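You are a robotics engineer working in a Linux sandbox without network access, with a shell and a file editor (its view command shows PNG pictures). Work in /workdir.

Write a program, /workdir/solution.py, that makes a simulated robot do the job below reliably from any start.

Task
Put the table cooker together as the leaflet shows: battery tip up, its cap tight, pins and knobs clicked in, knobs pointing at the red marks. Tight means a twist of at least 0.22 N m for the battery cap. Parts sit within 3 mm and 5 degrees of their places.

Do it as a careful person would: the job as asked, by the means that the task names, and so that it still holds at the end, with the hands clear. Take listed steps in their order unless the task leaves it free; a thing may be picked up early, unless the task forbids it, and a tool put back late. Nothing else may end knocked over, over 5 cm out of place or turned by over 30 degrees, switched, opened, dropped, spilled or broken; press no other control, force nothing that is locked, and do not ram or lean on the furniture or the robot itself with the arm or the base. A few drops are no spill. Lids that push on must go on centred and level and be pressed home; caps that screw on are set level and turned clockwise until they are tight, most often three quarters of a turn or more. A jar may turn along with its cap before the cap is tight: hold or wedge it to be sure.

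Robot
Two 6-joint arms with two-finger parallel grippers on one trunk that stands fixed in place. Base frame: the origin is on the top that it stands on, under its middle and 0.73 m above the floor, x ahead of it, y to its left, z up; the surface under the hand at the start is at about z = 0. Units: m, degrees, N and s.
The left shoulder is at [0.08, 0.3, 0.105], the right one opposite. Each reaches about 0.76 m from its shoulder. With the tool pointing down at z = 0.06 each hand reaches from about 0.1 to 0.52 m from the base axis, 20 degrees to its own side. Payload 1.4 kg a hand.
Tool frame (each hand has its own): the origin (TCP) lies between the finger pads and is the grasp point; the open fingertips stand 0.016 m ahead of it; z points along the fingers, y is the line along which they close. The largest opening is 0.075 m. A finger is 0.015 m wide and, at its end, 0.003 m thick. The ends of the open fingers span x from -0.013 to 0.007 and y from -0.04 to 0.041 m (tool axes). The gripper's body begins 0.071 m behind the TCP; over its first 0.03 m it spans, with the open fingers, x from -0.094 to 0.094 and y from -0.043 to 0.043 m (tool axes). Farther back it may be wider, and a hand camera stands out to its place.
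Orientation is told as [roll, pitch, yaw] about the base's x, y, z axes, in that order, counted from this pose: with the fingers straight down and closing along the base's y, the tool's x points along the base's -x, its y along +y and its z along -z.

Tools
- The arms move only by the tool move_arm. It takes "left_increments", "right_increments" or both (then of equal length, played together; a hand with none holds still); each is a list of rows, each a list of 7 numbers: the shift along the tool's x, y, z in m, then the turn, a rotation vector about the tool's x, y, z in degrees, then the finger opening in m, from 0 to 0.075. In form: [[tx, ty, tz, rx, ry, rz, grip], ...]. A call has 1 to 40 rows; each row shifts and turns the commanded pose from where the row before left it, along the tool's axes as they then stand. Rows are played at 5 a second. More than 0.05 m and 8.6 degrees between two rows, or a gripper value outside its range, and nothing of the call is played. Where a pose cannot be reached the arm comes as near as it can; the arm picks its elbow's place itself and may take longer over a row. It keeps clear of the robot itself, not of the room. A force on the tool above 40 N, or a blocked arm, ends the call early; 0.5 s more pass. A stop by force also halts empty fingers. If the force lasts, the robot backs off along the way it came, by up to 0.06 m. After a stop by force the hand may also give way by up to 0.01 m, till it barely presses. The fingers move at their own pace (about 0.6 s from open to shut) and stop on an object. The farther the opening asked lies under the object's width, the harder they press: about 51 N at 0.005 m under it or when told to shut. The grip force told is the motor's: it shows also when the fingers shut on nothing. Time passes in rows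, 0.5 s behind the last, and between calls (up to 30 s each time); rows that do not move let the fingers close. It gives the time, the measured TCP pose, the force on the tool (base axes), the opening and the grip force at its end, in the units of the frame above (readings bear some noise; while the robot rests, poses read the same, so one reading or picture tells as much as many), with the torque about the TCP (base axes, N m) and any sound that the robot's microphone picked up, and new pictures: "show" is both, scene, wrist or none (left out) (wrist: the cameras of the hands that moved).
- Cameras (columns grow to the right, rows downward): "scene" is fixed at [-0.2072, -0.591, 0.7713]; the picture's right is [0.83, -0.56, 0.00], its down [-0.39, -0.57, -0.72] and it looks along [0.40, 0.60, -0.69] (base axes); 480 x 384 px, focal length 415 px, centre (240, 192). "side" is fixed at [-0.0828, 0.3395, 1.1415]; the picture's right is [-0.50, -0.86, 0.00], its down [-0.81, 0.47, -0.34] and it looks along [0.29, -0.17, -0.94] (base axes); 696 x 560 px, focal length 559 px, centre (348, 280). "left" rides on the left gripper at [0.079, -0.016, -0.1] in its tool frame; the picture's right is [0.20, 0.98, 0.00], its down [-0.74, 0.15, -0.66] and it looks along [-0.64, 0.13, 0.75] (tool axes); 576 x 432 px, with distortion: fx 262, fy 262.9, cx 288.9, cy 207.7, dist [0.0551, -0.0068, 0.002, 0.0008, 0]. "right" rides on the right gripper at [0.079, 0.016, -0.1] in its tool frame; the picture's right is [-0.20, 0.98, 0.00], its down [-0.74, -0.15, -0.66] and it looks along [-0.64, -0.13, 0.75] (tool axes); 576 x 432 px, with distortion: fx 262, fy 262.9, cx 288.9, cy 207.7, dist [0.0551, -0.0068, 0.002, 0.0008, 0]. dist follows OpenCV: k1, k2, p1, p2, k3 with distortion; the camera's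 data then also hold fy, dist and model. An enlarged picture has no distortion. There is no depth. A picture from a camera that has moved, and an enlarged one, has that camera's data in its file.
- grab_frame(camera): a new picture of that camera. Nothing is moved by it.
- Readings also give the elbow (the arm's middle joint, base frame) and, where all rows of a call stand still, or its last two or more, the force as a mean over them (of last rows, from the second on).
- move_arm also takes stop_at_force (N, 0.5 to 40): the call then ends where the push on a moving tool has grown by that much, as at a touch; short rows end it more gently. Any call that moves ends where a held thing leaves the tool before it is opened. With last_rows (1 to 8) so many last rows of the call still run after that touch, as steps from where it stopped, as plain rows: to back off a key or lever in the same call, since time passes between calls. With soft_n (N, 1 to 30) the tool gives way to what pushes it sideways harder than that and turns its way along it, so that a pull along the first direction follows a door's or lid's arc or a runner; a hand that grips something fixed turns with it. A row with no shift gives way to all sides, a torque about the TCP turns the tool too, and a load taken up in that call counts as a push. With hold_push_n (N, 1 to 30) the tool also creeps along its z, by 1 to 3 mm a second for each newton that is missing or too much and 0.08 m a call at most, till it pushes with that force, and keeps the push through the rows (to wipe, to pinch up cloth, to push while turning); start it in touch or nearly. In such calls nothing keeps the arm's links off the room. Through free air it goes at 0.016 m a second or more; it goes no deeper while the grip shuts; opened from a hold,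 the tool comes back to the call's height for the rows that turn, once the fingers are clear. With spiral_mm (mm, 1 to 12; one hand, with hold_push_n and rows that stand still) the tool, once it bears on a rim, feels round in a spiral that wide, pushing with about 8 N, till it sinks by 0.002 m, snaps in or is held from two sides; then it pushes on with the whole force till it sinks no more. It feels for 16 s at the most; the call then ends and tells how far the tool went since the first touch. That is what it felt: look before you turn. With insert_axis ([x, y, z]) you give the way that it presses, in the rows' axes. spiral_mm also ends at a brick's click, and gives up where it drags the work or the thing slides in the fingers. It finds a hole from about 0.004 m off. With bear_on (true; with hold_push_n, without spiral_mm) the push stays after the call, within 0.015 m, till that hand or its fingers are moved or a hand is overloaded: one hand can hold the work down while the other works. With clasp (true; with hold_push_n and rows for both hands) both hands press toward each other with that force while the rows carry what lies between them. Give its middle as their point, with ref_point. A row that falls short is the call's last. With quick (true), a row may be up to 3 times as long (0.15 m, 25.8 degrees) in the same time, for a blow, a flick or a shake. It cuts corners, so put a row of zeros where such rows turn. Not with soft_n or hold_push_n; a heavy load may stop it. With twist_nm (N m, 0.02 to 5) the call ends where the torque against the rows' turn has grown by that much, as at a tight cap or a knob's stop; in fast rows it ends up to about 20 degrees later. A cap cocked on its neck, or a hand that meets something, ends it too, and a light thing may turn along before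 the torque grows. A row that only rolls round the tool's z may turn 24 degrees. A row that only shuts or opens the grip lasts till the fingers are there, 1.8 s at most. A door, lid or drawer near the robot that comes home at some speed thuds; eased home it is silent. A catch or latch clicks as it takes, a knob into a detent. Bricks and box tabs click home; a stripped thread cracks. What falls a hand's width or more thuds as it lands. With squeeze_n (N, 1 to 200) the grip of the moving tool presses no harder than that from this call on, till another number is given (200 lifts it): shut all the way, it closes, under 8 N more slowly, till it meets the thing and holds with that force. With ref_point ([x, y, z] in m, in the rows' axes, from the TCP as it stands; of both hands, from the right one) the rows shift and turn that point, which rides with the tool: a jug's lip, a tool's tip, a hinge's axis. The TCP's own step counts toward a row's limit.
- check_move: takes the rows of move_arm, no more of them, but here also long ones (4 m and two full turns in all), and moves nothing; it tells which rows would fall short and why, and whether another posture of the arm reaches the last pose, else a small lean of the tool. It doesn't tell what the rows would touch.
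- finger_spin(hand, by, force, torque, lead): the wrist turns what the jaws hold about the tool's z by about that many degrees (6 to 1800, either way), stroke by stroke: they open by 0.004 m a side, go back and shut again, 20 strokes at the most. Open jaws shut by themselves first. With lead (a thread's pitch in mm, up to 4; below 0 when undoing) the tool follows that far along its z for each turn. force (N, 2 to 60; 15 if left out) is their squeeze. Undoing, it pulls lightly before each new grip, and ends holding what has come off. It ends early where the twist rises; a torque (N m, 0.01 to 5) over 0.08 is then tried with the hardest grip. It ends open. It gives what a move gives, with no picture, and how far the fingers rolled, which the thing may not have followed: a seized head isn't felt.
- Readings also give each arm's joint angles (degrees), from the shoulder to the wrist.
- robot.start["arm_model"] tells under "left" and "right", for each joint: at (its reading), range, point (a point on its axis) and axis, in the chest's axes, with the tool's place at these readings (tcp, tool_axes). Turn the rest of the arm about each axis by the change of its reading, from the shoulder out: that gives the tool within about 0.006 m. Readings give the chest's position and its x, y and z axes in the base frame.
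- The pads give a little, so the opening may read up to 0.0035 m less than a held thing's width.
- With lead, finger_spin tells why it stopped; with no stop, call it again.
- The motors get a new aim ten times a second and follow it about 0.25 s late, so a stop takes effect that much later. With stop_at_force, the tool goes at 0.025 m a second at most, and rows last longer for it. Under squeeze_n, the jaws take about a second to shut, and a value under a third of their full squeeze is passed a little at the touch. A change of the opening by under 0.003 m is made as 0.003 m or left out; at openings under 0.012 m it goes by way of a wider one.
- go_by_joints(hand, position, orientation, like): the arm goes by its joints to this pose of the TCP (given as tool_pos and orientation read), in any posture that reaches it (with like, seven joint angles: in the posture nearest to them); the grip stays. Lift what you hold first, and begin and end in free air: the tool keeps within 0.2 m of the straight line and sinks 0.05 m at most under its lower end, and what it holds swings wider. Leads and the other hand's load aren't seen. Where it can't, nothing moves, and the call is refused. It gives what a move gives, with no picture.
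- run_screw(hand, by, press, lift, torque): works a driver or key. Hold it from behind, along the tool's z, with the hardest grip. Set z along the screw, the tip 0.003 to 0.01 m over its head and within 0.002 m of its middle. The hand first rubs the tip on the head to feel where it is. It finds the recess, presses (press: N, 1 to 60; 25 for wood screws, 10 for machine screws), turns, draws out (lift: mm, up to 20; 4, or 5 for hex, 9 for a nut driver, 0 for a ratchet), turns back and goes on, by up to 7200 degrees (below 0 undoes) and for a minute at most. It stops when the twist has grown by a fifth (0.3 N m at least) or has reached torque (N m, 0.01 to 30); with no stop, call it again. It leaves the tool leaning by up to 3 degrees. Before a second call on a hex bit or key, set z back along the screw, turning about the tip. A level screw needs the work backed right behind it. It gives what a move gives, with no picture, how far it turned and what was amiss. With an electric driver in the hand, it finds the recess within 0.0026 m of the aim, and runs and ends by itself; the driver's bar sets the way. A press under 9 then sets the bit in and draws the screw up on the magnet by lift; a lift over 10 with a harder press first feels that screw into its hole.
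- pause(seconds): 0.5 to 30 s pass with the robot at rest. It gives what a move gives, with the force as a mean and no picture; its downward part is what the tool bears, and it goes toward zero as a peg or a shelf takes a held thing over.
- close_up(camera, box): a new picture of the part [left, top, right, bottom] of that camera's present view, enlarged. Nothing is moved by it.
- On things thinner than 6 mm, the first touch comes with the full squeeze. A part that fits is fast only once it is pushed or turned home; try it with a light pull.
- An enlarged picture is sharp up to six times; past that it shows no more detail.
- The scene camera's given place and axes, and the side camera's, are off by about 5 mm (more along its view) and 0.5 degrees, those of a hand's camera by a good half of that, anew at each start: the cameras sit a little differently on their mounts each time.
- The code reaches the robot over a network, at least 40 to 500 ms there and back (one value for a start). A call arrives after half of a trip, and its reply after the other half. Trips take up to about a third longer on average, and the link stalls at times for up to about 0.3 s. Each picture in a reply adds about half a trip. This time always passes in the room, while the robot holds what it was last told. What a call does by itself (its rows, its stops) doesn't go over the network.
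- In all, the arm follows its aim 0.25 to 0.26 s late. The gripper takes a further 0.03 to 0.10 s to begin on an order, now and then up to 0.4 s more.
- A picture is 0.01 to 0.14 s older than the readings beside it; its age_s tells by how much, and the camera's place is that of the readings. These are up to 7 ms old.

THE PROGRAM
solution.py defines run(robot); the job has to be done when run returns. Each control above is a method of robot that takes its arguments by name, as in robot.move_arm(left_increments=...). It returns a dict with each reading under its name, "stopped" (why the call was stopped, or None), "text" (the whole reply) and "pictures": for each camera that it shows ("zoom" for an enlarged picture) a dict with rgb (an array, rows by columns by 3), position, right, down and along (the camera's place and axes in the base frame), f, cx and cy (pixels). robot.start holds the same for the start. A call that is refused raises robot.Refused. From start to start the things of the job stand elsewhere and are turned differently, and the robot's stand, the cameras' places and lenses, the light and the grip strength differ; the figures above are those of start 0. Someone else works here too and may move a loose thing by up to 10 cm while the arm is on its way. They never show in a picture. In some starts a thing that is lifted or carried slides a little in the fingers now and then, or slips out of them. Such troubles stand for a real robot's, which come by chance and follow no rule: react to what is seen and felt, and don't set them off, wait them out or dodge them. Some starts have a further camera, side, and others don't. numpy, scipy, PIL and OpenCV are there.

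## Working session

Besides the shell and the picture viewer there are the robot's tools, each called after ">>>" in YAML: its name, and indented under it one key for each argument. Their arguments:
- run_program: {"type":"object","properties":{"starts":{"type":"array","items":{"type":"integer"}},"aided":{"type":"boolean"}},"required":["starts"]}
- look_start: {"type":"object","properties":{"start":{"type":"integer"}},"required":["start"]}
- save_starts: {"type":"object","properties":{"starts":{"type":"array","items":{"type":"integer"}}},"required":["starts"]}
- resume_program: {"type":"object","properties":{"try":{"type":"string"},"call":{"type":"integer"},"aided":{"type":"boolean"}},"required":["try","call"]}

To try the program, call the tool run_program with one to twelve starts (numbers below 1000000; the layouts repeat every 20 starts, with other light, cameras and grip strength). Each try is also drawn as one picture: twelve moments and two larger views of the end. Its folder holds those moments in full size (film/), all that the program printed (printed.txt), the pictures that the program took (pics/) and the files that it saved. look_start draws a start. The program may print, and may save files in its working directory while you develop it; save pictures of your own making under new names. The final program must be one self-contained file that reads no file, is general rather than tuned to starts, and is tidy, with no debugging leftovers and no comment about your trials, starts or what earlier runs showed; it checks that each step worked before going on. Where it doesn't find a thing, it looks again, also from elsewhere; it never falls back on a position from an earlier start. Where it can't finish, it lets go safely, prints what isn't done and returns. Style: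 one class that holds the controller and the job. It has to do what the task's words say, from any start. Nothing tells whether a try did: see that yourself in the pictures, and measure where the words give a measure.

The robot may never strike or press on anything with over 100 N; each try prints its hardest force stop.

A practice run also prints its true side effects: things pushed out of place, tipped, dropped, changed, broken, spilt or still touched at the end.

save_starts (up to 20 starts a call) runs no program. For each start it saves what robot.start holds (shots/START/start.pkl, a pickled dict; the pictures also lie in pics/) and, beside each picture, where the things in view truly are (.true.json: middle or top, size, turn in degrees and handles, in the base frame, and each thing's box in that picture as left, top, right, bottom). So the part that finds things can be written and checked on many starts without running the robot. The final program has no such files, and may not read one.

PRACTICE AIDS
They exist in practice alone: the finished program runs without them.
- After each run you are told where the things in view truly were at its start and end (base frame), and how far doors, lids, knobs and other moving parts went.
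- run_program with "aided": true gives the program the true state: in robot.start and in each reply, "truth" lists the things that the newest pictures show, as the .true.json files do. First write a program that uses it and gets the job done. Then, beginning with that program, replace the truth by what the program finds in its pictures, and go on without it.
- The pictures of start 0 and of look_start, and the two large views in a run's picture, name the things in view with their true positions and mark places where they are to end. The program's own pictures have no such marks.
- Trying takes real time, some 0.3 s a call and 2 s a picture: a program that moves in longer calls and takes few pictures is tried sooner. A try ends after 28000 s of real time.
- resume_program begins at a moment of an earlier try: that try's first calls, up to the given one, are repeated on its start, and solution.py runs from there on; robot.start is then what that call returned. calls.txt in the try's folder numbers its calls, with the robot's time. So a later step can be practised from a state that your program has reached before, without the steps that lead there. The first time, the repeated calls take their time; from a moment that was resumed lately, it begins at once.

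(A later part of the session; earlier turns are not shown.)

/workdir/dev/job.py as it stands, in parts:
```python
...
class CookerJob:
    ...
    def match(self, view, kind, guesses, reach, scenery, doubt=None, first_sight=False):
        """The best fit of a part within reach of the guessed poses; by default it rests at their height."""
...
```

```bash
cd /workdir/dev; sed -n 1,152p src/3_shapes.py
```

```text
# ---------------------------------------------------------------- the things

TOP = 56
COPPER_SOCKET, WHITE_SOCKET = (-26, 26), (-26, -26)
NECK, TIMER, GAS = (66.1, -137), (-4, -137), (-62, -137)
LEDGES = [(-76, -96), (-35, -105), (30, -105), (76, -92), (-33, -155), (30, -153), (-77, 70), (77, 70)]


def cooker_shape():
    """Origin on the table under the burner, x toward the gas inlet."""
    solids = [block(slab((-100, 100), (-177, 93), (8, TOP), 14, 1.5), 'light'),
              turned(tube(0, 46, TOP, TOP + 5, 1.55), 'light'),
              turned(tube(0, 6.9, TOP + 5, TOP + 30.8, 1.2), 'brass'),
              turned(tube(17.1, 19.45, TOP, TOP + 9.2, .45), 'dark', NECK)]
    for at, colour in ((COPPER_SOCKET, 'copper'), (WHITE_SOCKET, 'light')):
        solids.append(turned(tube(3.05, 6.95, TOP + 5, TOP + 15, .8, .85), colour, at))
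    for x, y in (TIMER, GAS):
        solids += [turned(tube(0, 11, TOP, TOP + 4, 1), 'light', (x, y)),
                   turned(tube(0, 3.9, TOP + 4, TOP + 21.9, .8), 'brass', (x, y)),
                   patch([(x + 23.1, y), (x + 29.1, y - 4.8), (x + 29.1, y + 4.8)], TOP, 'red')]
    return solids


def guard_shape():
    solids = [turned(tube(66.4, 70.5, 0, 22), 'dark')]
    for T in turn(2, np.arange(4) * np.pi / 2):
        slot = apply(T, box((53.6, 66.2), (-3.35, 3.35), (0, 0)))
        solids += [block(apply(T, box((50, 66.9), (-7.5, 7.5), (0, 22))), 'dark'),
                   patch(slot[:, :2], 22, 'dark')]
    return solids


def rest_shape():
    """Origin under the tenon, x along the arm."""
    side = plate([(-9, 16), (9, 16), (9, 43), (29, 49.2), (29, 56), (-6, 56), (-11, 51)], 3, .6)
    leg, arm = [block(np.vstack(side[i]), 'dark') for i in ([0, 1, 2, 5, 6], [2, 3, 4, 5])]
    tenon = block(np.vstack(plate([(-5, 0), (5, 0), (6, 1), (6, 16.6), (-6, 16.6), (-6, 1)], 3, .6)), 'dark')
    keep_edges(tenon, tenon.edges[:, :2, 2].min(1) < 2 * MM)
    return joined(leg, arm) + [tenon]


def knob_shape(colour):
    """x along the white stripe."""
    return [turned(tube(0, 16, 0, 11.7, .9), colour), turned(tube(0, 15.2, 11.7, 13.7, .5, 0, .5), colour),
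            block(box((-14.8, 14.8), (-4.5, 4.5), (11.6, 26.7), 1.45), colour),
            patch(list(product((2.9, 13.65), (-1.4, 1.4))), 26.7, 'light')]


def pin_shape(colour, tip, length):
    return [turned([(0, 0), (2.2, 0), (3, .8), (3, 9), (0, 9)], None),
            turned(tube(0, 5.5, 9, 29.2, .8, 0, .8), colour), turned(tube(0, tip, 29.2, length), None)]


SHAPES = {
    'cooker': cooker_shape(),
    'rack': [block(slab((-154.7, 79.2), (-47.3, 16.5), (0, 18.7), 5.5, .85), 'brown')],
    'drip pan': [turned([(47.15, 0), (73.1, 0), (73.1, 9.6), (79.5, 18), (78.2, 18), (72.4, 9.6),
                         (72.4, 1.3), (47.15, 1.3)], 'light')],
    'copper pin': pin_shape('copper', 2.4, 36.8),
    'white pin': pin_shape('light', 1, 34.8),
    'burner head': [turned([(7.45, 0), (27, 0), (28, 1), (28, 15), (27, 16), (20, 16), (20, 19.3),
                            (19.3, 20), (17.7, 20), (17, 19.3), (17, 16), (8.45, 16), (7.45, 15)], 'light')],
    'flame ring': [turned(tube(20.3, 28.8, 0, 12, .85, .85, .9), 'brass')],
    'crown': [turned(tube(7.45, 13, 0, 22, .8, .8, .8), 'brass')],
    'ring cover': [turned([(18.5, 5), (28, 5), (29.5, 6.5), (29.5, 10.5), (28, 12), (18.5, 12), (17, 10.5), (17, 6.5)], 'dark'),
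                   turned(tube(17, 19.5, 0, 5), 'dark')],
    'crown cover': [turned(tube(0, 14.5, 6, 14, 1.5, 0, 1.5), 'dark'), turned(tube(0, 6.75, 0, 6), 'dark')],
    'wind guard': guard_shape(),
    'pot rest': rest_shape(),
    'battery': [turned(tube(0, 16.65, 0, 42), 'blue'), turned(tube(0, 16.65, 42, 59, .5), 'brass'),
                turned(tube(0, 4.5, 59, 62), None)],
    'cap': [turned(tube(0, 23.05, 0, 18, .9), 'dark')],
    'collar': [turned(tube(11.55, 22, 0, 8, 1.8), 'light', smooth=(2, 3))],
    'black knob': knob_shape('dark'),
    'red knob': knob_shape('red'),
}
RACK_PITCH = 38 * MM
RACK_SLOTS = shift((np.arange(4) - 1.5) * RACK_PITCH, -1.5 * MM, 4 * MM) @ turn(2, -np.pi / 2)
FULL_RACK = SHAPES['rack'] + [solid for T in RACK_SLOTS for solid in moved(SHAPES['pot rest'], T)]

# The leaflet's steps: each part with its seat on the cooker (x, y, z in mm, and its turn in degrees).
STEPS = [('drip pan', 0, 0, TOP, 0), ('copper pin', *COPPER_SOCKET, 62, 0), ('white pin', *WHITE_SOCKET, 62, 0),
         ('burner head', 0, 0, 61, 0), ('flame ring', 0, 0, 77, 0), ('crown', 0, 0, 77, 0),
         ('ring cover', 0, 0, 84, 0), ('crown cover', 0, 0, 93, 0), ('wind guard', 0, 0, 57.3, 45),
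         *[('pot rest', -60 * np.cos(a * DEG), -60 * np.sin(a * DEG), 64, a) for a in (45, 135, -135, -45)],
         ('battery', *NECK, 13.5, 0), ('cap', *NECK, 64, 0), ('collar', *TIMER, TOP, 0), ('collar', *GAS, TOP, 0),
         ('black knob', *GAS, 64.5, 0), ('red knob', *TIMER, 64.5, 0)]
PINS, KNOBS = ('copper pin', 'white pin'), ('black knob', 'red knob')
LOOSE = ('drip pan', 'wind guard', 'pot rest')
TURN_STEP = {'wind guard': 90, 'pot rest': 360, 'black knob': 360, 'red knob': 360}


def symmetries(kind, T):
    """The poses that leave a part as it is at T."""
    step = TURN_STEP.get(kind, 10)
    return T @ turn(2, np.arange(0, 360, step) * DEG)


def unturned(kind, T, like):
    """The pose T of a round part, turned about its own axis as little as may be from another pose."""
    return T if kind in TURN_STEP else pose((swing(like[:3, 2], T[:3, 2]) @ like)[:3, :3], T[:3, 3])


def apart(kind, A, B, length, angle):
    """Whether two poses of a part differ by more than a length or an angle."""
    middle = pose(p=middle_of(kind))
    error = offset(A @ middle, unturned(kind, B, A) @ middle)
    return norm(error[:3]) > length or norm(error[3:]) > angle


def overlap(first, second):
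    """Whether two things cannot both be where they are said to be; a pin may lie in a part of another colour."""
    kinds = {first.kind, second.kind}
    if kinds & set(PINS) and kinds <= set(LOOKS) and LOOKS[first.kind][0] != LOOKS[second.kind][0]:
        return False
    depths = [distance(SHAPES[a.kind], apply(inv(a.T) @ b.T, middle_of(b.kind)[None]))[0]
              for a, b in ((first, second), (second, first))]
    return min(depths) < -MM or first.kind == second.kind and norm((first.T - second.T)[:3, 3]) < .02


def lying_poses(kind):
    """The ways in which a loose part lies on the table."""
    if kind in PINS:
        heading, slope = np.array(list(product(range(0, 360, 20), (0, 22, -22)))).T * DEG
        return (shift(z=5.5 * MM + abs(slope) * .012) @ turn(2, heading) @ turn(1, np.pi / 2 + slope)
                @ pose(p=-middle_of(kind)))
    return turn(2, np.arange(0, 360 if kind in KNOBS else 90 if kind == 'wind guard' else 1, 15) * DEG)


def look_alikes(kind, T):
    """A pose, and the one end for end if the part looks much the same that way."""
    middle = pose(p=middle_of(kind))
    if kind in KNOBS or kind in PINS and T[2, 2] < .7:
        return [T, T @ middle @ turn(2 if kind in KNOBS else 0, np.pi) @ inv(middle)]
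    return [T]


def middle_of(kind):
    return np.mean(bounds(SHAPES[kind]), 0)


def laid_down(kind, T):
    """A measured pose, set right by the table or the cooker's top if the part lies on it."""
    low = apply(T, SKINS[kind][:, :3])[:, 2].min()
    level = 0 if low < 8 * MM else TOP * MM
    if low > level + 8 * MM or abs(low - level) > 3 * MM and level or kind not in PINS and T[2, 2] < np.cos(5 * DEG):
        return T
    if kind not in PINS:
        return upright(T, level)
    middle, heading, slope = apply(T, middle_of(kind)), np.arctan2(T[1, 2], T[0, 2]), -np.arcsin(T[2, 2])
    if abs(slope) < 8 * DEG:
        middle[2], slope = level + 5.5 * MM, 0
```

```bash
cd /workdir/dev; cat src/5_colour.py; cat slides.py; python slides.py '0[12]*' 2>&1 | tail -40
```

```text
COLOURS = ('wood', 'light', 'dark', 'brass', 'copper', 'red', 'blue', 'brown')


def shades(view):
    """Brightness, redness and blueness of each pixel."""
    tones = np.log(cv2.GaussianBlur(view.rgb.astype(np.float32), (0, 0), 1) + 4)
    return np.stack([tones.mean(2), tones[..., 0] - tones[..., 1], tones[..., 2] - tones[..., 1]], -1)


def wood_shade(views):
    """The shade of the table top as one camera shows it."""
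    S = np.vstack([shades(view)[::4, ::4].reshape(-1, 3) for view in views])
    return np.median(S[(S[:, 0] > 3.8) & (abs(S[:, 1] - .3) < .18) & (abs(S[:, 2] + .5) < .28)], 0)


def colours(view):
    """For each pixel its index in COLOURS, judged against the table top."""
    if view.labels is None:
        bright, red, blue = np.moveaxis(shades(view) - view.wood, -1, 0)
        warm = red + .55 * blue
        wood = ((abs(blue) < .12) & (abs(warm) < .06) & (bright > -.8)).astype(np.float32)
        window = (int(.35 * view.f[0]) | 1,) * 2
        bright = bright - cv2.blur(bright * wood, window) / (cv2.blur(wood, window) + .003)
        view.labels = np.select(
            [(warm > .3) & (blue > -.6 * warm + .2), (warm > .15) & (red > .22), (blue < -.3) & (warm < -.1),
             blue > .6, (bright < -.35) & (blue > .14), blue > .16, warm > .055],
            [5, 4, 3, 6, 2, 1, 7]).astype(np.uint8)
    return view.labels


def colour_at(view, pixels):
    u, v = np.moveaxis(np.clip(pixels, 0, view.size - 1).astype(int), -1, 0)
    return colours(view)[v, u]


def corners(solids, T):
    return apply(T, list(product(*zip(*bounds(solids)))))


def likeness(view, solids, T, scenery=()):
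    """How well the picture's colours match solids at T, from 0 to 1."""
    frame = project(view, apply(inv(view.T), corners(solids, T)))
    low, high = np.maximum(frame.min(0) - 3, 0), np.minimum(frame.max(0) + 3, view.size)
    if (high - low).min() < 4:
        return 0
    pixels = np.stack(np.meshgrid(*np.linspace(low, high, 44).T), -1).reshape(-1, 2)
    eye, ends = view.T[:3, 3], apply(view.T, 2 * unproject(view, pixels))
    hits = [cast(S, apply(inv(U), eye), (ends - eye) @ U[:3, :3]) for S, U in [(solids, T), *scenery]]
    depths, which = np.array([t for t, _ in hits]), hits[0][1]
    wanted = np.array([COLOURS.index(s.colour) if s.colour else -1 for s in solids] + [-1])[which]
    own, bare = (wanted >= 0) & (depths.argmin(0) == 0), depths.min(0) == 1
    if own.sum() < 20:
        return 0
    found = colour_at(view, pixels)
    spill = (found[bare] == np.bincount(wanted[own]).argmax()).sum()
    return (found == wanted)[own].sum() / (own.sum() + spill)


def blobs(view, mask):
    """Middle, least and greatest width of each patch of the mask that has wood around it."""
    mask = cv2.morphologyEx(mask.astype(np.uint8), cv2.MORPH_OPEN, np.ones((2, 2)))
    found = []
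    for contour in cv2.findContours(cv2.dilate(mask, np.ones((3, 3))), cv2.RETR_CCOMP, cv2.CHAIN_APPROX_NONE)[0]:
        pixels = contour[:, 0] + .5
        if -cv2.contourArea(contour, True) < 35:
            continue
        outward = pixels - pixels.mean(0)
        around = pixels + 4 * outward / (norm(outward, axis=1)[:, None] + 1e-9)
        bare = ((colour_at(view, around) == 0) & inside(view, around)).mean()
        (x, y), sides, _ = cv2.minAreaRect((on_level(view, pixels, 8 * MM)[:, :2] / MM).astype(np.float32))
        centre, sides = np.array([x, y, 8]) * MM, np.sort(sides) * MM
        away = norm(centre - view.T[:3, 3])
        if bare > .2 and away < min(.6, 1.7 * view.T[2, 3]):
            found.append(Record(centre=centre, width=sides[0] - 1.5 * away / view.f[0], length=sides[1], bare=bare))
    return found


def grid(xs, ys, step, z=0):
    x, y = np.meshgrid(np.arange(*xs, step), np.arange(*ys, step), indexing='ij')
    return np.stack([x, y, np.full_like(x, z)], -1)


def spot_large(view, solids, count=4):
    """Likely poses of a big flat-topped thing, from its top's outline and colour."""
    step, top = 4 * MM, solids[0]
    pixels = project(view, apply(inv(view.T), cells := grid((-.1, .75), (-.3, .85), step, top.high[2])))
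    shown = inside(view, pixels, 2).astype(np.float32)
    tones = cv2.GaussianBlur(sample(smoothed(view, .7), pixels), (0, 0), 1.2)
    gx, gy = cv2.Sobel(tones, -1, 0, 1) / 8, cv2.Sobel(tones, -1, 1, 0) / 8
    xx, yy, xy = (gx * gx).sum(2), (gy * gy).sum(2), (gx * gy).sum(2)
    fields = [shown * g / (xx + yy + .02 ** 2) for g in (xx - yy, 2 * xy)]
    fields.append(shown * (colour_at(view, pixels) == COLOURS.index(top.colour)))
    middle = (top.low + top.high) / 2 * [1, 1, 0]
    points, tangents, _ = outline(solids, middle + 9 * Z + MM * X, step / 2)
    fill = grid(*np.c_[top.low, top.high][:2], step).reshape(-1, 3)
    r, found = int(norm(top.high - middle) / step) + 3, []
    for R in turn(2, np.arange(-180, 180, 4) * DEG):
        a, b = apply(R, tangents)[:, :2].T
        scores = 0
        for field, where, value in zip(fields, (points, points, fill), (b * b - a * a, -2 * a * b, .5)):
            kernel = np.zeros((2 * r + 1,) * 2, np.float32)
            np.add.at(kernel, tuple((apply(R, where - middle)[:, :2] / step + r + .5).astype(int).T),
                      value / len(where))
            scores = scores + cv2.filter2D(field, -1, kernel, borderType=cv2.BORDER_CONSTANT)
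        best = np.unravel_index(scores.argmax(), scores.shape)
        found.append((scores[best], shift(*cells[best][:2]) @ R @ pose(p=-middle)))
    chosen = []
    for _, T in sorted(found, key=lambda f: -f[0]):
        if all(norm(offset(U, T) * [30, 30, 30, 0, 0, 4]) > 1 for U in chosen):
            chosen.append(T)
    return chosen[:count]


def ball_gap(balls, others):
    """Distance of each ball from the nearest of the others."""
    gap = box_distance((others[:, :3] - others[:, 3:]).min(0), (others[:, :3] + others[:, 3:]).max(0), balls[:, :3])
    near = gap < .08
    gap[near] = (norm(balls[near, None, :3] - others[:, :3], axis=2) - others[:, 3]).min(1)
    return gap - balls[:, 3]


def clear_of_balls(balls, points, eye):
    """Which points no ball hides from the eye."""
    rays, centres = points - eye, balls[:, :3] - eye
    length, along = (rays * rays).sum(1)[:, None], rays @ centres.T
    t = np.clip(along / length, 0, 1)
    return ((centres * centres).sum(1) - 2 * t * along + t * t * length > balls[:, 3] ** 2).all(1)


import sys,glob,re
"""slides.py RUNGLOB: big changes of the hold, and losses"""
for d in sorted(glob.glob(f'/workdir/runs/{sys.argv[1]}*')):
    out=[];picks=0;k=0
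    for l in open(d+'/log.txt'):
        m=re.match(r'\s*(\d+) \s*(.*)',l)
        if not m: continue
        t=re.sub(r' +',' ',m[2]).replace('[ ','[')
        if t.startswith('PLAN') and not t.startswith(('PLAN he','PLAN turn')): kind=re.sub(r' (left|right|0\.0).*','',t[5:]).strip();picks+=1;k=0
        if t.startswith('load change'):
            v=[float(x) for x in re.findall(r'-?[\d.]+',t)[:6]];k+=1
            if k<4 and (sum(x*x for x in v[:3])**.5>3.3 or max(map(abs,v[3:]))>5): out.append(f'{m[1]} #{picks}.{k} {kind} {v}')
        if 'STOPPED' in t and 'torque' not in t or 'thud' in t: out.append(f'{m[1]} #{picks}.{k} {kind} {t[:60]}')
    print(d[-12:],picks,'picks;',' | '.join(out[:6]))
Traceback (most recent call last):
  File "/workdir/dev/slides.py", line 5, in <module>
    for l in open(d+'/log.txt'):
             ~~~~^^^^^^^^^^^^^^
FileNotFoundError: [Errno 2] No such file or directory: '/workdir/runs/010_start13/log.txt'
```

```bash
cd /workdir/dev; for r in 016 017 018 019 021; do python slides.py $r 2>&1 | cut -c1-420; done; grep -l find_again ../runs/*/log.txt | head; grep -h "> search " ../runs/0{16,17,18,19,21}*/log.txt | cut -c1-150 | awk '{$1="";print}' | sort | uniq -c | sort -rn | head -20
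```

```text
/016_start41 25 picks; 327 #6.0 copper pin STOPPED stopped in row 6 (left hand): the force on the tool  | 333 #7.0 white pin STOPPED stopped in row 9 (left hand): the force on the tool  | 343 #8.0 white pin STOPPED stopped in row 6 (left hand): the force on the tool  | 560 #17.0 ring cover EXTRA {'heard': 'thud', 'stops so far': '3, the hardest at 5 | 560 #17.0 ring cover TEXT ['clock: 1764.5', "left joints allow a t
/016_start43 4 picks; 147 #1.1 drip pan [-1.37, -0.83, 3.41, -2.68, 0.09, -0.51]
/016_start47 33 picks; 314 #13.1 ring cover [-2.44, -0.12, 2.38, 0.88, -1.22, -0.32] | 1161 #33.1 pot rest [4.29, -3.1, -2.3, -0.51, -1.92, 0.61]
/016_start50 12 picks; 130 #1.1 drip pan [-3.42, -0.91, 0.42, -0.23, -0.15, -1.28] | 161 #3.1 drip pan [-1.72, -1.16, 3.01, -2.31, -0.3, -0.45]
/017_start45 3 picks; 
/017_start48 4 picks; 
/017_start51 9 picks; 342 #9.3 white pin STOPPED stopped in row 20 (right hand): the force on the too
/017_start52 4 picks; 
/017_start53 5 picks; 
/017_start54 2 picks; 
/018_start55 5 picks; 
/018_start56 5 picks; 163 #1.0 battery STOPPED stopped in row 9 (left hand): the held thing left th | 206 #2.1 battery [3.21, 1.63, -0.72, 1.64, -0.89, -0.43]
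/018_start57 8 picks; 
/018_start58 3 picks; 
/018_start59 4 picks; 329 #2.3 cap STOPPED the grip shut on nothing | 332 #2.3 cap STOPPED the jaws are shut, and hold nothing | 335 #2.3 cap STOPPED the jaws are shut, and hold nothing | 338 #2.3 cap STOPPED the jaws are shut, and hold nothing | 341 #2.3 cap STOPPED the jaws are shut, and hold nothing | 391 #3.3 cap STOPPED the arm has no room for the strokes
/018_start60 7 picks; 
/019_start61 14 picks; 163 #1.2 battery [-1.1, -0.3, -3.3, -0.4, 0.3, -0.0]
/019_start62 7 picks; 386 #7.0 battery STOPPED stopped in row 6 (left hand): the held thing left th
/019_start63 8 picks; 416 #6.2 cap [0.3, 0.4, -4.2, 1.5, -0.9, -0.0] | 448 #7.2 cap [0.3, 0.6, -5.8, 2.6, -0.9, -0.1]
/019_start64 4 picks; 
/019_start66 5 picks; 400 #5.2 cap [-0.5, 1.4, -12.2, 4.5, -4.7, -0.1] | 403 #5.2 cap STOPPED stopped in row 7 (left hand): the held thing left th
/019_start69 9 picks; 426 #5.2 cap [-1.2, 0.5, -3.3, 3.1, 0.6, -0.0] | 460 #7.1 cap [-3.6, 0.4, 1.5, 1.8, 3.4, -0.0] | 464 #7.2 cap [-0.9, 0.2, -0.3, 0.9, 5.1, 0.1] | 469 #7.3 cap [0.5, -0.5, -2.5, -2.8, 5.3, -0.1] | 535 #8.2 cap [-0.3, 0.4, -3.3, 1.8, -1.6, -0.0]
/021_start76 24 picks; 
/021_start79 17 picks; 459 #9.0 crown cover STOPPED stopped in row 8 (right hand): the held thing left t | 540 #12.1 wind guard [-1.7, -3.0, 0.1, -0.2, 0.3, -2.9] | 647 #15.1 pot rest [3.3, 0.1, -1.2, 0.5, -1.8, -0.3] | 1035 #17.3 pot rest [-3.6, -1.5, -2.7, -2.0, 4.9, 0.4]
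/021_start80 13 picks; 142 #1.1 drip pan [-4.2, -0.2, -0.1, 0.1, -0.5, -0.0] | 497 #12.1 crown cover [1.8, 0.1, -2.8, 0.3, 4.0, -0.0]
/021_start81 14 picks; 209 #1.1 drip pan [-3.2, -0.4, 0.9, -0.5, -0.8, -0.0] | 583 #12.1 wind guard [0.8, 3.2, -1.5, 0.8, 0.9, 3.0] | 651 #14.1 pot rest [-6.1, -1.4, -4.3, -2.5, 8.5, -1.5] | 655 #14.2 pot rest [-5.8, -2.7, -1.0, -3.0, 6.9, 0.1]
/021_start85 16 picks; 183 #1.1 drip pan [-3.8, -0.0, -0.2, 0.3, -0.6, 0.0] | 556 #15.1 wind guard [-1.2, -3.2, 0.1, -0.4, -0.7, -3.2]
/021_start88 23 picks; 281 #1.1 drip pan [3.4, -0.5, 3.2, -2.3, -0.4, 0.0] | 318 #2.1 ring cover EXTRA {'heard': 'thud'} | 658 #14.1 wind guard [-2.0, -1.7, -2.8, 0.4, 2.0, -1.8]
../runs/019_start62/log.txt
../runs/019_start66/log.txt
../runs/021_start80/log.txt
../runs/021_start85/log.txt
     28  > search arr(200, 304) list19
     10  > search arr(200, 304) (crown cover)
      9  > search arr(200, 304) (white pin)
      9  > search arr(200, 304) (pot rest)
      4  > search arr(200, 304) (battery)
      2  > search arr(200, 304) (cap)
      1  > search arr(200, 304) (ring cover)
      1  > search arr(200, 304) (copper pin)
      1  > search arr(200, 304) (burner head)
      1  > search arr(200, 304) (black knob)
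```

```bash
cd /workdir; ls runs/021_start85 runs/ | head -100 | tr '\n' ' '; echo; cat runs/021_start85/printed.txt | head -20; cd dev; for s in 021_start80 021_start85; do grep -n -B6 -m1 "> search_cooker" ../runs/$s/log.txt | cut -c1-220; done; sed -n 1,143p src/4_vision.py
```

```text
runs/: 002_start3 003_start16 004_start2 004_start3 005_start16 006_start13 007_start2 008_start16 009_start16 010_start13 010_start16 010_start2 010_start8 011_start0 011_start19 011_start3 011_start5 012_start0 012_start19 012_start5 012_start7 013_start20 013_start21 013_start22 013_start24 013_start26 013_start29 014_start21 015_start21 016_start41 016_start43 016_start47 016_start50 017_start45 017_start48 017_start51 017_start52 017_start53 017_start54 018_start55 018_start56 018_start57 018_start58 018_start59 018_start60 019_start61 019_start62 019_start63 019_start64 019_start66 019_start69 020_start0 020_start3 021_start76 021_start79 021_start80 021_start81 021_start85 021_start88 022_start100 022_start101 022_start102 022_start103 022_start104 022_start105 022_start106 022_start107 022_start108 022_start109  runs/021_start85: calls.txt ck_00.pkl ck_01.pkl ck_02.pkl ck_03.pkl ck_04.pkl ck_05.pkl ck_06.pkl ck_07.pkl ck_08.pkl ck_survey.pkl film film.png log.txt ov pics printed.txt snap solution.py 
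"/workdir/dev/dev_run.py", line 53, in call
    if time.time()-s.t0>s.limit: raise Quit('real time limit')
                                 ^^^^^^^^^^^^^^^^^^^^^^^^^^^^^
dev_run.Quit: real time limit

not done: [9, 10, 11, 12, 13, 14, 15, 16, 17, 18] real 4300
251- 302   > pick  
252- 302    > approach  
253- 306     > sight_part left burner head[-38.2 419.3 0.0 yaw 0.0 tilt 0.0] [-38.2 419.3 0.0 yaw 0.0 tilt 0.0] 0.022 
254- 307      match burner head v307 merit 0.08 score 0.10
255- 307   < pick False cpu 0.8
256- 307  > advance burner head 
257: 307   > search_cooker burner head 
489- 499   > pick  
490- 499    > approach  
491- 504     > sight_part right crown cover[630.1 -257.2 0.0 yaw 0.0 tilt 0.0] [630.1 -257.2 0.0 yaw 0.0 tilt 0.0] 0.022 
492- 505      match crown cover v505 merit 0.00 score 0.00
493- 505   < pick False cpu 0.1
494- 505  > advance crown cover 
495: 505   > search_cooker crown cover 
# ---------------------------------------------------------------- pictures

def told_pose(picture):
    u, _, v = np.linalg.svd(np.c_[picture['right'], picture['down'], picture['along']])
    return pose(u @ v, picture['position'])


def make_view(picture, T, wood=None):
    """A picture with its lens and the camera's pose T."""
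    return Record(rgb=picture['rgb'], T=T, size=np.array(picture['rgb'].shape[1::-1]),
                  f=np.array([picture['f'], picture.get('fy') or picture['f']]),
                  centre=np.array([picture['cx'], picture['cy']]), dist=picture.get('dist'),
                  blurred={}, wood=wood, labels=None)


def project(view, points):
    """Pixels of points in the camera's frame."""
    depth = np.maximum(points[..., 2], .4 * norm(points[..., :2], axis=-1) + 1e-6)
    x, y = points[..., 0] / depth, points[..., 1] / depth
    if view.dist is not None:
        k1, k2, p1, p2, k3 = view.dist
        r = x * x + y * y
        gain = 1 + np.minimum(r, 3) * (k1 + np.minimum(r, 3) * (k2 + np.minimum(r, 3) * k3))
        x, y = x * gain + 2 * p1 * x * y + p2 * (r + 2 * x * x), y * gain + p1 * (r + 2 * y * y) + 2 * p2 * x * y
    return view.centre + view.f * np.stack([x, y], -1)


def unproject(view, pixels):
    """Rays through pixels, in the camera's frame."""
    rays = np.ones(np.shape(pixels)[:-1] + (3,))
    rays[..., :2] = (pixels - view.centre) / view.f
    for _ in range(6):
        rays[..., :2] += .9 * (pixels - project(view, rays)) / view.f
    return rays


def inside(view, pixels, border=0):
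    return ((pixels > border) & (pixels < view.size - border)).all(-1)


def sample(image, pixels):
    grid = np.atleast_3d(pixels).reshape(-1, pixels.shape[-2], 2).astype(np.float32) - .5
    values = cv2.remap(image, grid[..., 0], grid[..., 1], cv2.INTER_LINEAR, borderMode=cv2.BORDER_REPLICATE)
    return values.reshape(pixels.shape[:-1] + image.shape[2:])


def on_level(view, pixels, z):
    """Where the rays through pixels meet the level z."""
    rays = unproject(view, pixels) @ view.T[:3, :3].T
    return view.T[:3, 3] + rays * (z - view.T[2, 3]) / np.minimum(rays[..., 2:], -1e-3)


def smoothed(view, sigma):
    if sigma not in view.blurred:
        view.blurred[sigma] = cv2.GaussianBlur(np.log(view.rgb.astype(np.float32) + 20), (0, 0), sigma)
    return view.blurred[sigma]


def model_edges(view, solids, T, scenery, spacing, border=4):
    """Pixels, normals, edge numbers and pose derivatives of the edges that show of solids at T."""
    eye, to_camera = apply(inv(T), view.T[:3, 3]), inv(view.T) @ T
    step = spacing * max(box_distance(*bounds(solids), eye), .08) / view.f[0]
    P, tangents, numbers = outline(solids, eye, step)
    keep = inside(view, project(view, apply(to_camera, P)), border)
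    keep[keep] = in_sight([(solids, T), *scenery], apply(T, P[keep]), view.T[:3, 3])
    P, tangents, seen = P[keep], tangents[keep], apply(to_camera, P[keep])
    pixels = project(view, seen)
    G = np.stack([project(view, seen + 1e-5 * axis) - pixels for axis in to_camera[:3, :3].T], -1) / 1e-5
    normals = np.einsum('nij,nj->ni', G, tangents)[:, ::-1] * [-1, 1]
    normals /= norm(normals, axis=1)[:, None] + 1e-9
    g = np.einsum('ni,nij->nj', normals, G)
    return Record(pixels=pixels, normals=normals, numbers=numbers[keep], J=np.c_[g, np.cross(P, g)], points=P)


def picture_edges(view, edges, width):
    """Offsets and strengths of the four likeliest picture edges along each model normal."""
    steps = np.arange(-int(3 * width) - 5, int(3 * width) + 6)
    lines = edges.pixels[:, None] + steps[:, None] * edges.normals[:, None]
    aside = edges.normals[:, None, ::-1] * [1, -1]
    tones = sum(sample(smoothed(view, .7 if width < 3 else 1.2), lines + a * aside) for a in (-1.5, 0, 1.5))
    slope = norm(tones[:, 2:] - tones[:, :-2], axis=2) / 6
    a, b, c = slope[:, :-2], slope[:, 1:-1], slope[:, 2:]
    peak = (b > a) & (b >= c)
    offsets = steps[2:-2] + np.where(peak, .5 * (a - c) / np.minimum(a - 2 * b + c, -1e-9), 0)
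    strengths = peak * b * b / (b * b + .025 ** 2)
    best = np.argsort(-strengths * np.exp(-.12 * (offsets / width) ** 2), 1)[:, :4]
    return np.take_along_axis(offsets, best, 1), np.take_along_axis(strengths, best, 1)


def rival_edges(edges, spacing):
    """Offsets along each normal of other model edges that run alongside."""
    near = cKDTree(edges.pixels).query(edges.pixels, min(16, len(edges.pixels)))[1]
    D, n = edges.pixels[near] - edges.pixels[:, None], edges.normals[:, None]
    alongside = ((edges.numbers[near] != edges.numbers[:, None]) & (abs((edges.normals[near] * n).sum(2)) > .9)
                 & (abs(D[..., 0] * n[..., 1] - D[..., 1] * n[..., 0]) < .6 * spacing))
    offsets = np.where(alongside, (D * n).sum(2), 1e3)
    return np.take_along_axis(offsets, np.argsort(abs(offsets), 1)[:, :3], 1)


def fit(view, solids, T, prior, doubt, scenery=(), widths=(8, 5, 3, 2, 1.3, 1), spacing=6):
    """Move solids from T onto the picture's edges, given a prior pose and its covariance."""
    weight = inv(doubt)
    for width in widths:
        edges = model_edges(view, solids, T, scenery, spacing)
        if len(edges.pixels) < 12:
            return Record(T=T, score=0, doubt=doubt)
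        offsets, strengths = picture_edges(view, edges, width)
        rivals, J, step, pull = rival_edges(edges, spacing), edges.J, np.zeros(6), weight @ offset(prior, T)
        for _ in range(8):
            misses = offsets - (J @ step)[:, None]
            own = np.exp(-.5 * (misses / width) ** 2)
            others = np.exp(-.5 * ((misses[..., None] - rivals[:, None]) / width) ** 2).sum(2)
            votes = strengths * own / (own + others + .3)
            total = votes.sum(1) + 1e-12
            weighted = J.T * np.minimum(total, .8) / (2 * width * width)
            step = np.linalg.solve(weighted @ J + weight, weighted @ ((votes * offsets).sum(1) / total) - pull)
        T = nudge(T, step)
    return Record(T=T, score=(strengths * own).max(1).mean(), doubt=inv(weighted @ J + weight))


def slide(view, solids, T, reach, scenery=(), cell=3, count=1):
    """The best (score, pose) pairs among sideways shifts of up to reach pixels."""
    edges = model_edges(view, solids, T, scenery, 2 * cell, -reach // 2)
    if len(edges.pixels) < 12:
        return []
    small = cv2.resize(smoothed(view, .6 * cell), None, fx=1 / cell, fy=1 / cell, interpolation=cv2.INTER_AREA)
    gx, gy = cv2.Sobel(small, -1, 1, 0) / 8, cv2.Sobel(small, -1, 0, 1) / 8
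    xx, yy, xy = (gx * gx).sum(2), (gy * gy).sum(2), (gx * gy).sum(2)
    r = int(reach / cell) + 1
    fields = [np.pad(g / (xx + yy + .02 ** 2), 2 * r + 2) for g in (xx - yy, 2 * xy, .3 * (xx + yy))]
    scores = np.zeros((2 * r + 1, 2 * r + 1), np.float32)
    for (u, v), (a, b) in zip((edges.pixels / cell).astype(int) + r + 2, edges.normals):
        window = np.s_[v:v + 2 * r + 1, u:u + 2 * r + 1]
        scores += fields[0][window] * (a * a - b * b) + fields[1][window] * (2 * a * b) + fields[2][window]
    peaks = np.argwhere(scores == cv2.dilate(scores, np.ones((5, 5))))
    middle, found = edges.pixels.mean(0), []
    for v, u in sorted(peaks, key=lambda i: -scores[tuple(i)])[:count]:
        rays = unproject(view, np.array([middle, middle + cell * np.array([u - r, v - r])]))
        moved = view.T @ swing(*rays) @ inv(view.T) @ T
        found.append((scores[v, u] / len(edges.pixels), moved))
    return found
```

```bash
cd /workdir/dev; cat lg.py | head -30; python lg.py 021_start85 495 560 | cut -c1-200 | head -50; grep FOUND ../runs/021_start85/log.txt | cut -c1-100
```

```text
import sys,glob,re
"""lg.py RUN [first last] [-v]: compact log"""
d=glob.glob(f'/workdir/runs/{sys.argv[1]}')[0];A=[a for a in sys.argv[2:] if a[0]!='-'];a,b=[int(x) for x in A]+[0,9999][len(A):];v='-v' in sys.argv
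last=''
for l in open(d+'/log.txt'):
    m=re.match(r'\s*(\d+) \s*(.*)',l)
    if not m or not a<=int(m[1])<=b: continue
    t=re.sub(r' +',' ',m[2]).replace('[ ','[');t=re.sub(r' cpu [\d.]+$','',t)
    if re.match("EXTRA {'(taken|stops so|head pan, tilt': .[-0-9., ]*.})|TEXT",t): continue
    t=t.replace('hand out of reach, approached as far as the arm can','OOR');t=re.sub(r'stopped in row.*limit at|\(the readings.*','',t)
    if v:
        if re.match('FOUND|> sight|EASE|CAL|CHECK|> (adv|pick|put|feed|insert|check|press|feel|set_d)|< (adv|put|fit_p|feed)',t): continue
        t=re.sub(r' sag .*','',t)
    else:
        if not re.match('PLAN|SEATED|STROKE|TRIAL|! |STOPPED|TEXT|EXTRA|< pick False|< feel|> search|< sight_part None',t): continue
        if t.startswith('!') and t.split(':',1)[1]==last: continue
        if t.startswith('!'): last=t.split(':',1)[1]
        else: last=''
        if t.startswith('STROKE'): t='S'+t.split()[1][0]+t.split()[3]
        if 'torque grew' in t: continue
        t=t.replace('; the commanded pose is now the measured one','').replace('final=True','F').replace('final=False','f').replace('PLAN ','PLAN')
        if t.startswith('SEATED'):
            e=[float(x) for x in re.findall(r'-?[\d.]+',t[t.index('['):])];sc=float(re.search(r'score ([\d.]+)',t)[1])
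            if sc>.6 and max(map(abs,e[:3]))<2.5 and max(map(abs,e[3:]))<2.5: t='ok'
        t=re.sub(r' \[.*-> .*','',t) if t.startswith('PLAN') else re.sub(r'SEATED \D+(v\d+) score',r'chk \1',t).replace('RuntimeError','')
    print(m[1],t[:200].replace('PLAN','*').replace("EXTRA {'heard': ",'{'),end='\n' if v else ' | ')
print()
499 ok | 499 *crown cover right F c7.5 t38 | 505 < pick False | 505 > search_cooker crown cover  | 505 > search arr(200, 304) (crown cover)  | 510 *crown cover right F c7.6 t38 | 515 *hemmed 1 False |
 169 FOUND cooker[369.2 173.9 0.0 yaw -2.4 tilt 0.0]
 169 FOUND rack[433.7 342.6 0.0 yaw -0.2 tilt 0.0]
 169 FOUND drip pan[282.2 -106.5 0.0 yaw -0.0 tilt 0.0]
 169 FOUND copper pin[408.8 409.0 5.5 yaw -114.3 tilt 90.0]
 169 FOUND white pin[471.8 428.1 2.6 yaw -174.8 tilt 70.9]
 169 FOUND burner head[164.5 413.8 0.0 yaw 0.0 tilt 0.0]
 169 FOUND flame ring[329.4 459.7 0.0 yaw -0.0 tilt 0.0]
 169 FOUND crown[37.9 -113.1 0.0 yaw -0.0 tilt 0.0]
 169 FOUND ring cover[453.4 435.3 0.0 yaw -0.0 tilt 0.0]
 169 FOUND crown cover[630.1 -257.2 0.0 yaw 0.0 tilt 0.0]
 169 FOUND wind guard[464.7 -140.8 0.0 yaw 49.5 tilt 0.0]
 169 FOUND pot rest[376.7 342.9 4.0 yaw -90.2 tilt 0.0]
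 169 FOUND pot rest[414.7 342.7 4.0 yaw -90.2 tilt 0.0]
 169 FOUND pot rest[452.7 342.6 4.0 yaw -90.2 tilt 0.0]
 169 FOUND pot rest[490.7 342.4 4.0 yaw -90.2 tilt 0.0]
 169 FOUND battery[572.8 -265.6 0.0 yaw 0.0 tilt 0.0]
 169 FOUND cap[434.9 -293.9 0.0 yaw 0.0 tilt 0.0]
 169 FOUND collar[151.9 -296.9 0.0 yaw -0.0 tilt 0.0]
 169 FOUND collar[197.3 25.7 0.0 yaw -0.0 tilt 0.0]
 169 FOUND black knob[258.6 -305.7 0.0 yaw 136.6 tilt 0.0]
 169 FOUND red knob[341.8 -291.4 0.0 yaw 16.7 tilt 0.0]
```

```bash
cd /workdir/dev; cat > fr.py <<'EOF'
import sys,glob,re,collections
"""fr.py RUNGLOB: per kind, how insertions went (f = feed, r = feel_round, t = touch_up, ! = failed)"""
R=collections.defaultdict(list)
for d in sorted(glob.glob(f'/workdir/runs/{sys.argv[1]}*')):
    cur=None
    for l in open(d+'/log.txt'):
        m=re.match(r'\s*(\d+) \s*(.*)',l)
        if not m: continue
        t=re.sub(r' +',' ',m[2])
        if t.startswith('PLAN') and not t.startswith(('PLAN he','PLAN turn')): kind=re.sub(r' (left|right|0\.0).*','',t[5:]).strip()
        if t.startswith('> insert'): cur=[d.split('start')[1]+':'];R[kind].append(cur)
        elif cur is not None:
            if t.startswith('> feed'): cur.append('f')
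            if t.startswith('> feel_round'): cur.append('r')
            if t.startswith('> touch_up'): cur.append('t%.0f'%(float(t.split()[-1])*1e3))
            if t.startswith('! insert'): cur.append('!')
            if t.startswith('< check_seat False'): cur.append('X')
for k,v in R.items():
    s=[''.join(c) for c in v];print(k,sum(x.endswith(':f') for x in s),'clean;',' '.join(x for x in s if not x.endswith(':f')))
EOF
python fr.py 021; python fr.py 019
```

```text
drip pan 6 clean; 
copper pin 0 clean; 76:fr 79:fr 80:fr 81:frt1fr 85:fr 88:fr
white pin 0 clean; 76:fr 79:fr 80:fr 81:fr 85:fr 88:fr
burner head 6 clean; 
flame ring 3 clean; 76:frt1f 81:fr 88:fr
crown 3 clean; 81:fr 85:fr
ring cover 6 clean; 
crown cover 5 clean; 80:fX 80:fX 80:fX
wind guard 5 clean; 
pot rest 12 clean; 79:frt1frt-1frt-0! 79:frt-1fr 79:frt0frt0frt0! 79:frt-1frt-0frt-1! 79:frt0frt-1frt0! 79:frt0frt0frt-1! 79:frt0frt0frt0! 79:frt-1frt-1fr 79:frt6frt0frt-1! 79:! 81:frt-4frt-4frt-3! 81:frt-2frt-1frt-2! 81:frt3frt0frt-0! 81:frt0frt1frt-0! 81:frt1frt-0frt0! 81:frt0frt0frt-0! 81:frt1frt0frt0! 81:frt-0frt-0frt-1! 81:frt0frt1frt0! 81:frt0frt0fr! 88:frt-1f 88:frt-1f 88:fr
battery 1 clean; 88:frt1frt1f
cap 2 clean; 
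collar 2 clean; 
black knob 1 clean; 
red knob 1 clean; 
battery 2 clean; 61:frt2f 62:fr 66:fr 69:frt2fr
cap 15 clean; 61:fr 61:fr 63:fr
collar 2 clean; 
copper pin 1 clean; 
red knob 1 clean; 
burner head 0 clean; 69:f!
```

```bash
cd /workdir/dev; cat ed.py; grep -n "def spread" -A12 src/1_base.py; grep -n "def swing" -A6 src/1_base.py;  grep -n "def raised" -A6 src/1_base.py; grep -n "^def " exper.py; sed -n 70,110p debug.py
```

```text
def sub(name,old,new,count=1):
    import glob
    f=glob.glob(f'/workdir/dev/src/{name}*.py')[0];s=open(f).read();assert s.count(old)>=1,(name,old);assert count!=1 or s.count(old)==1,('many',old)
    open(f,'w').write(s.replace(old,new))
def between(name,start,end,new):
    import glob
    f=glob.glob(f'/workdir/dev/src/{name}*.py')[0];s=open(f).read();a=s.index(start);b=s.index(end,a+1) if end else len(s)
    open(f,'w').write(s[:a]+new+s[b:])
90:def spread(shifts, turns, frame=np.eye(4)):
91-    """Covariance of a pose that is uncertain by so many mm and degrees in the given frame."""
92-    sigma = np.r_[np.ones(3) * shifts * MM, np.ones(3) * turns * DEG]
93-    A = carry_over(inv(frame)) * sigma
94-    return A @ A.T
95-
96-
97-# ---------------------------------------------------------------- the arms
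98-
99-SHOULDER = {'left': shift(.06, .3, .105), 'right': shift(.06, -.3, .105)}
100-UPPER_ARM, FOREARM, WRIST_LINK, ELBOW_BEND = .264, .2522, .074, 13.76 * DEG
101-WRIST_IN_TOOL = np.array([-.044, 0, -.1663])
102-DOWN = turn(1, np.pi)
63:def swing(a, b):
64-    """The shortest rotation that takes direction a to direction b."""
65-    axis = np.cross(a, b)
66-    angle = np.arctan2(norm(axis), a @ b)
67-    return pose(Rotation.from_rotvec(axis / (norm(axis) + 1e-12) * angle).as_matrix())
68-
69-
78:def raised(tools, height):
79-    """Tool poses drawn back by a height, as nearly upward as the plane of the fingers allows."""
80-    up = Z - tools[..., 2:3, 1] * tools[..., :3, 1]
81-    return pose(p=up * np.asarray(height)[..., None] / norm(up, axis=-1, keepdims=True)) @ tools
82-
83-
84-def carry_over(T):
2:def trials(j,plan):
17:def seek(j): trials(j,((2.5,1),(-1,2.7),(-2,-2),(1,-2)))
18:def show_rest(j):
        if control in('finger_spin',) or 'sound' in t.lower() or 'heard' in t.lower(): s.log('TEXT',{a:b for a,b in r.items() if not a.startswith(('left_','right_','chest','pictures','text','truth'))})
        return r
    def picture(s,arm,points=None):
        v=super().picture(arm,points);v.n=s.n;s.flush();s.shown=(v,{})
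        if s.clutter is not None:
            os.makedirs('snap',exist_ok=True);st={k:x for k,x in s.__dict__.items() if k not in('robot','f','shown','depth','t0','examined','chart','wide_views') and not callable(x)};st['reply']={k:x for k,x in s.reply.items() if k!='pictures'};st['wide_views']=[]
            pickle.dump((st,slim(Record(**vars(v)))),open(f'snap/{s.n:04d}.pkl','wb'))
        return v
    def checkpoint(s,name):
        keep=[(v,None,v.labels,v.blurred) for v in s.wide_views]
        for v in s.wide_views: slim(v)
        st={k:v for k,v in s.__dict__.items() if k not in('robot','f','shown','depth','t0','examined') and not callable(v)};st['reply']={k:v for k,v in s.reply.items() if k!='pictures'}
        pickle.dump(st,open(f'ck_{name}.pkl','wb'));s.log('CHECKPOINT',name,f'real {time.time()-s.t0:.0f} cpu {time.process_time():.0f} clock {s.reply["clock"]} rss {__import__("resource").getrusage(0).ru_maxrss//1024} at {time.strftime("%H:%M:%S")}')
        for v,a,b,c in keep: v.tones,v.labels,v.blurred=a,b,c
def load(path,cls=Debug,robot=None): return cls(robot,pickle.load(open(path,'rb')))
def chart_image(j,f=2):
    w=j.chart[...,0]+1e-9;im=np.stack([j.chart[...,1]/w*255,j.chart[...,1]/w*255,255*(w>1e-6)],-1);C=CELLS.reshape(-1,3)+.004*Z
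    for S,T,c in [(j.room.screens,j.room.T,(255,0,0))]+[(SHAPES[t.kind],t.T,(0,200,0)) for t in j.things()]:
        m=(distance(S,apply(inv(T),C))<.003).reshape(w.shape);im[m]=.4*im[m]+.6*np.array(c)
    if j.clutter is not None: im[j.clutter<0]=(255,0,255)
    return cv2.resize(im[::-1,::-1].astype(np.uint8),None,fx=f,fy=f,interpolation=0)
def snap(run,n,cls=Debug):
    import glob
    st,v=pickle.load(open(glob.glob(f'/workdir/runs/{run}')[0]+f'/snap/{n:04d}.pkl','rb'));j=cls(None,st);fatten(v);j.picture=lambda arm,points=None:v;return j,v
```

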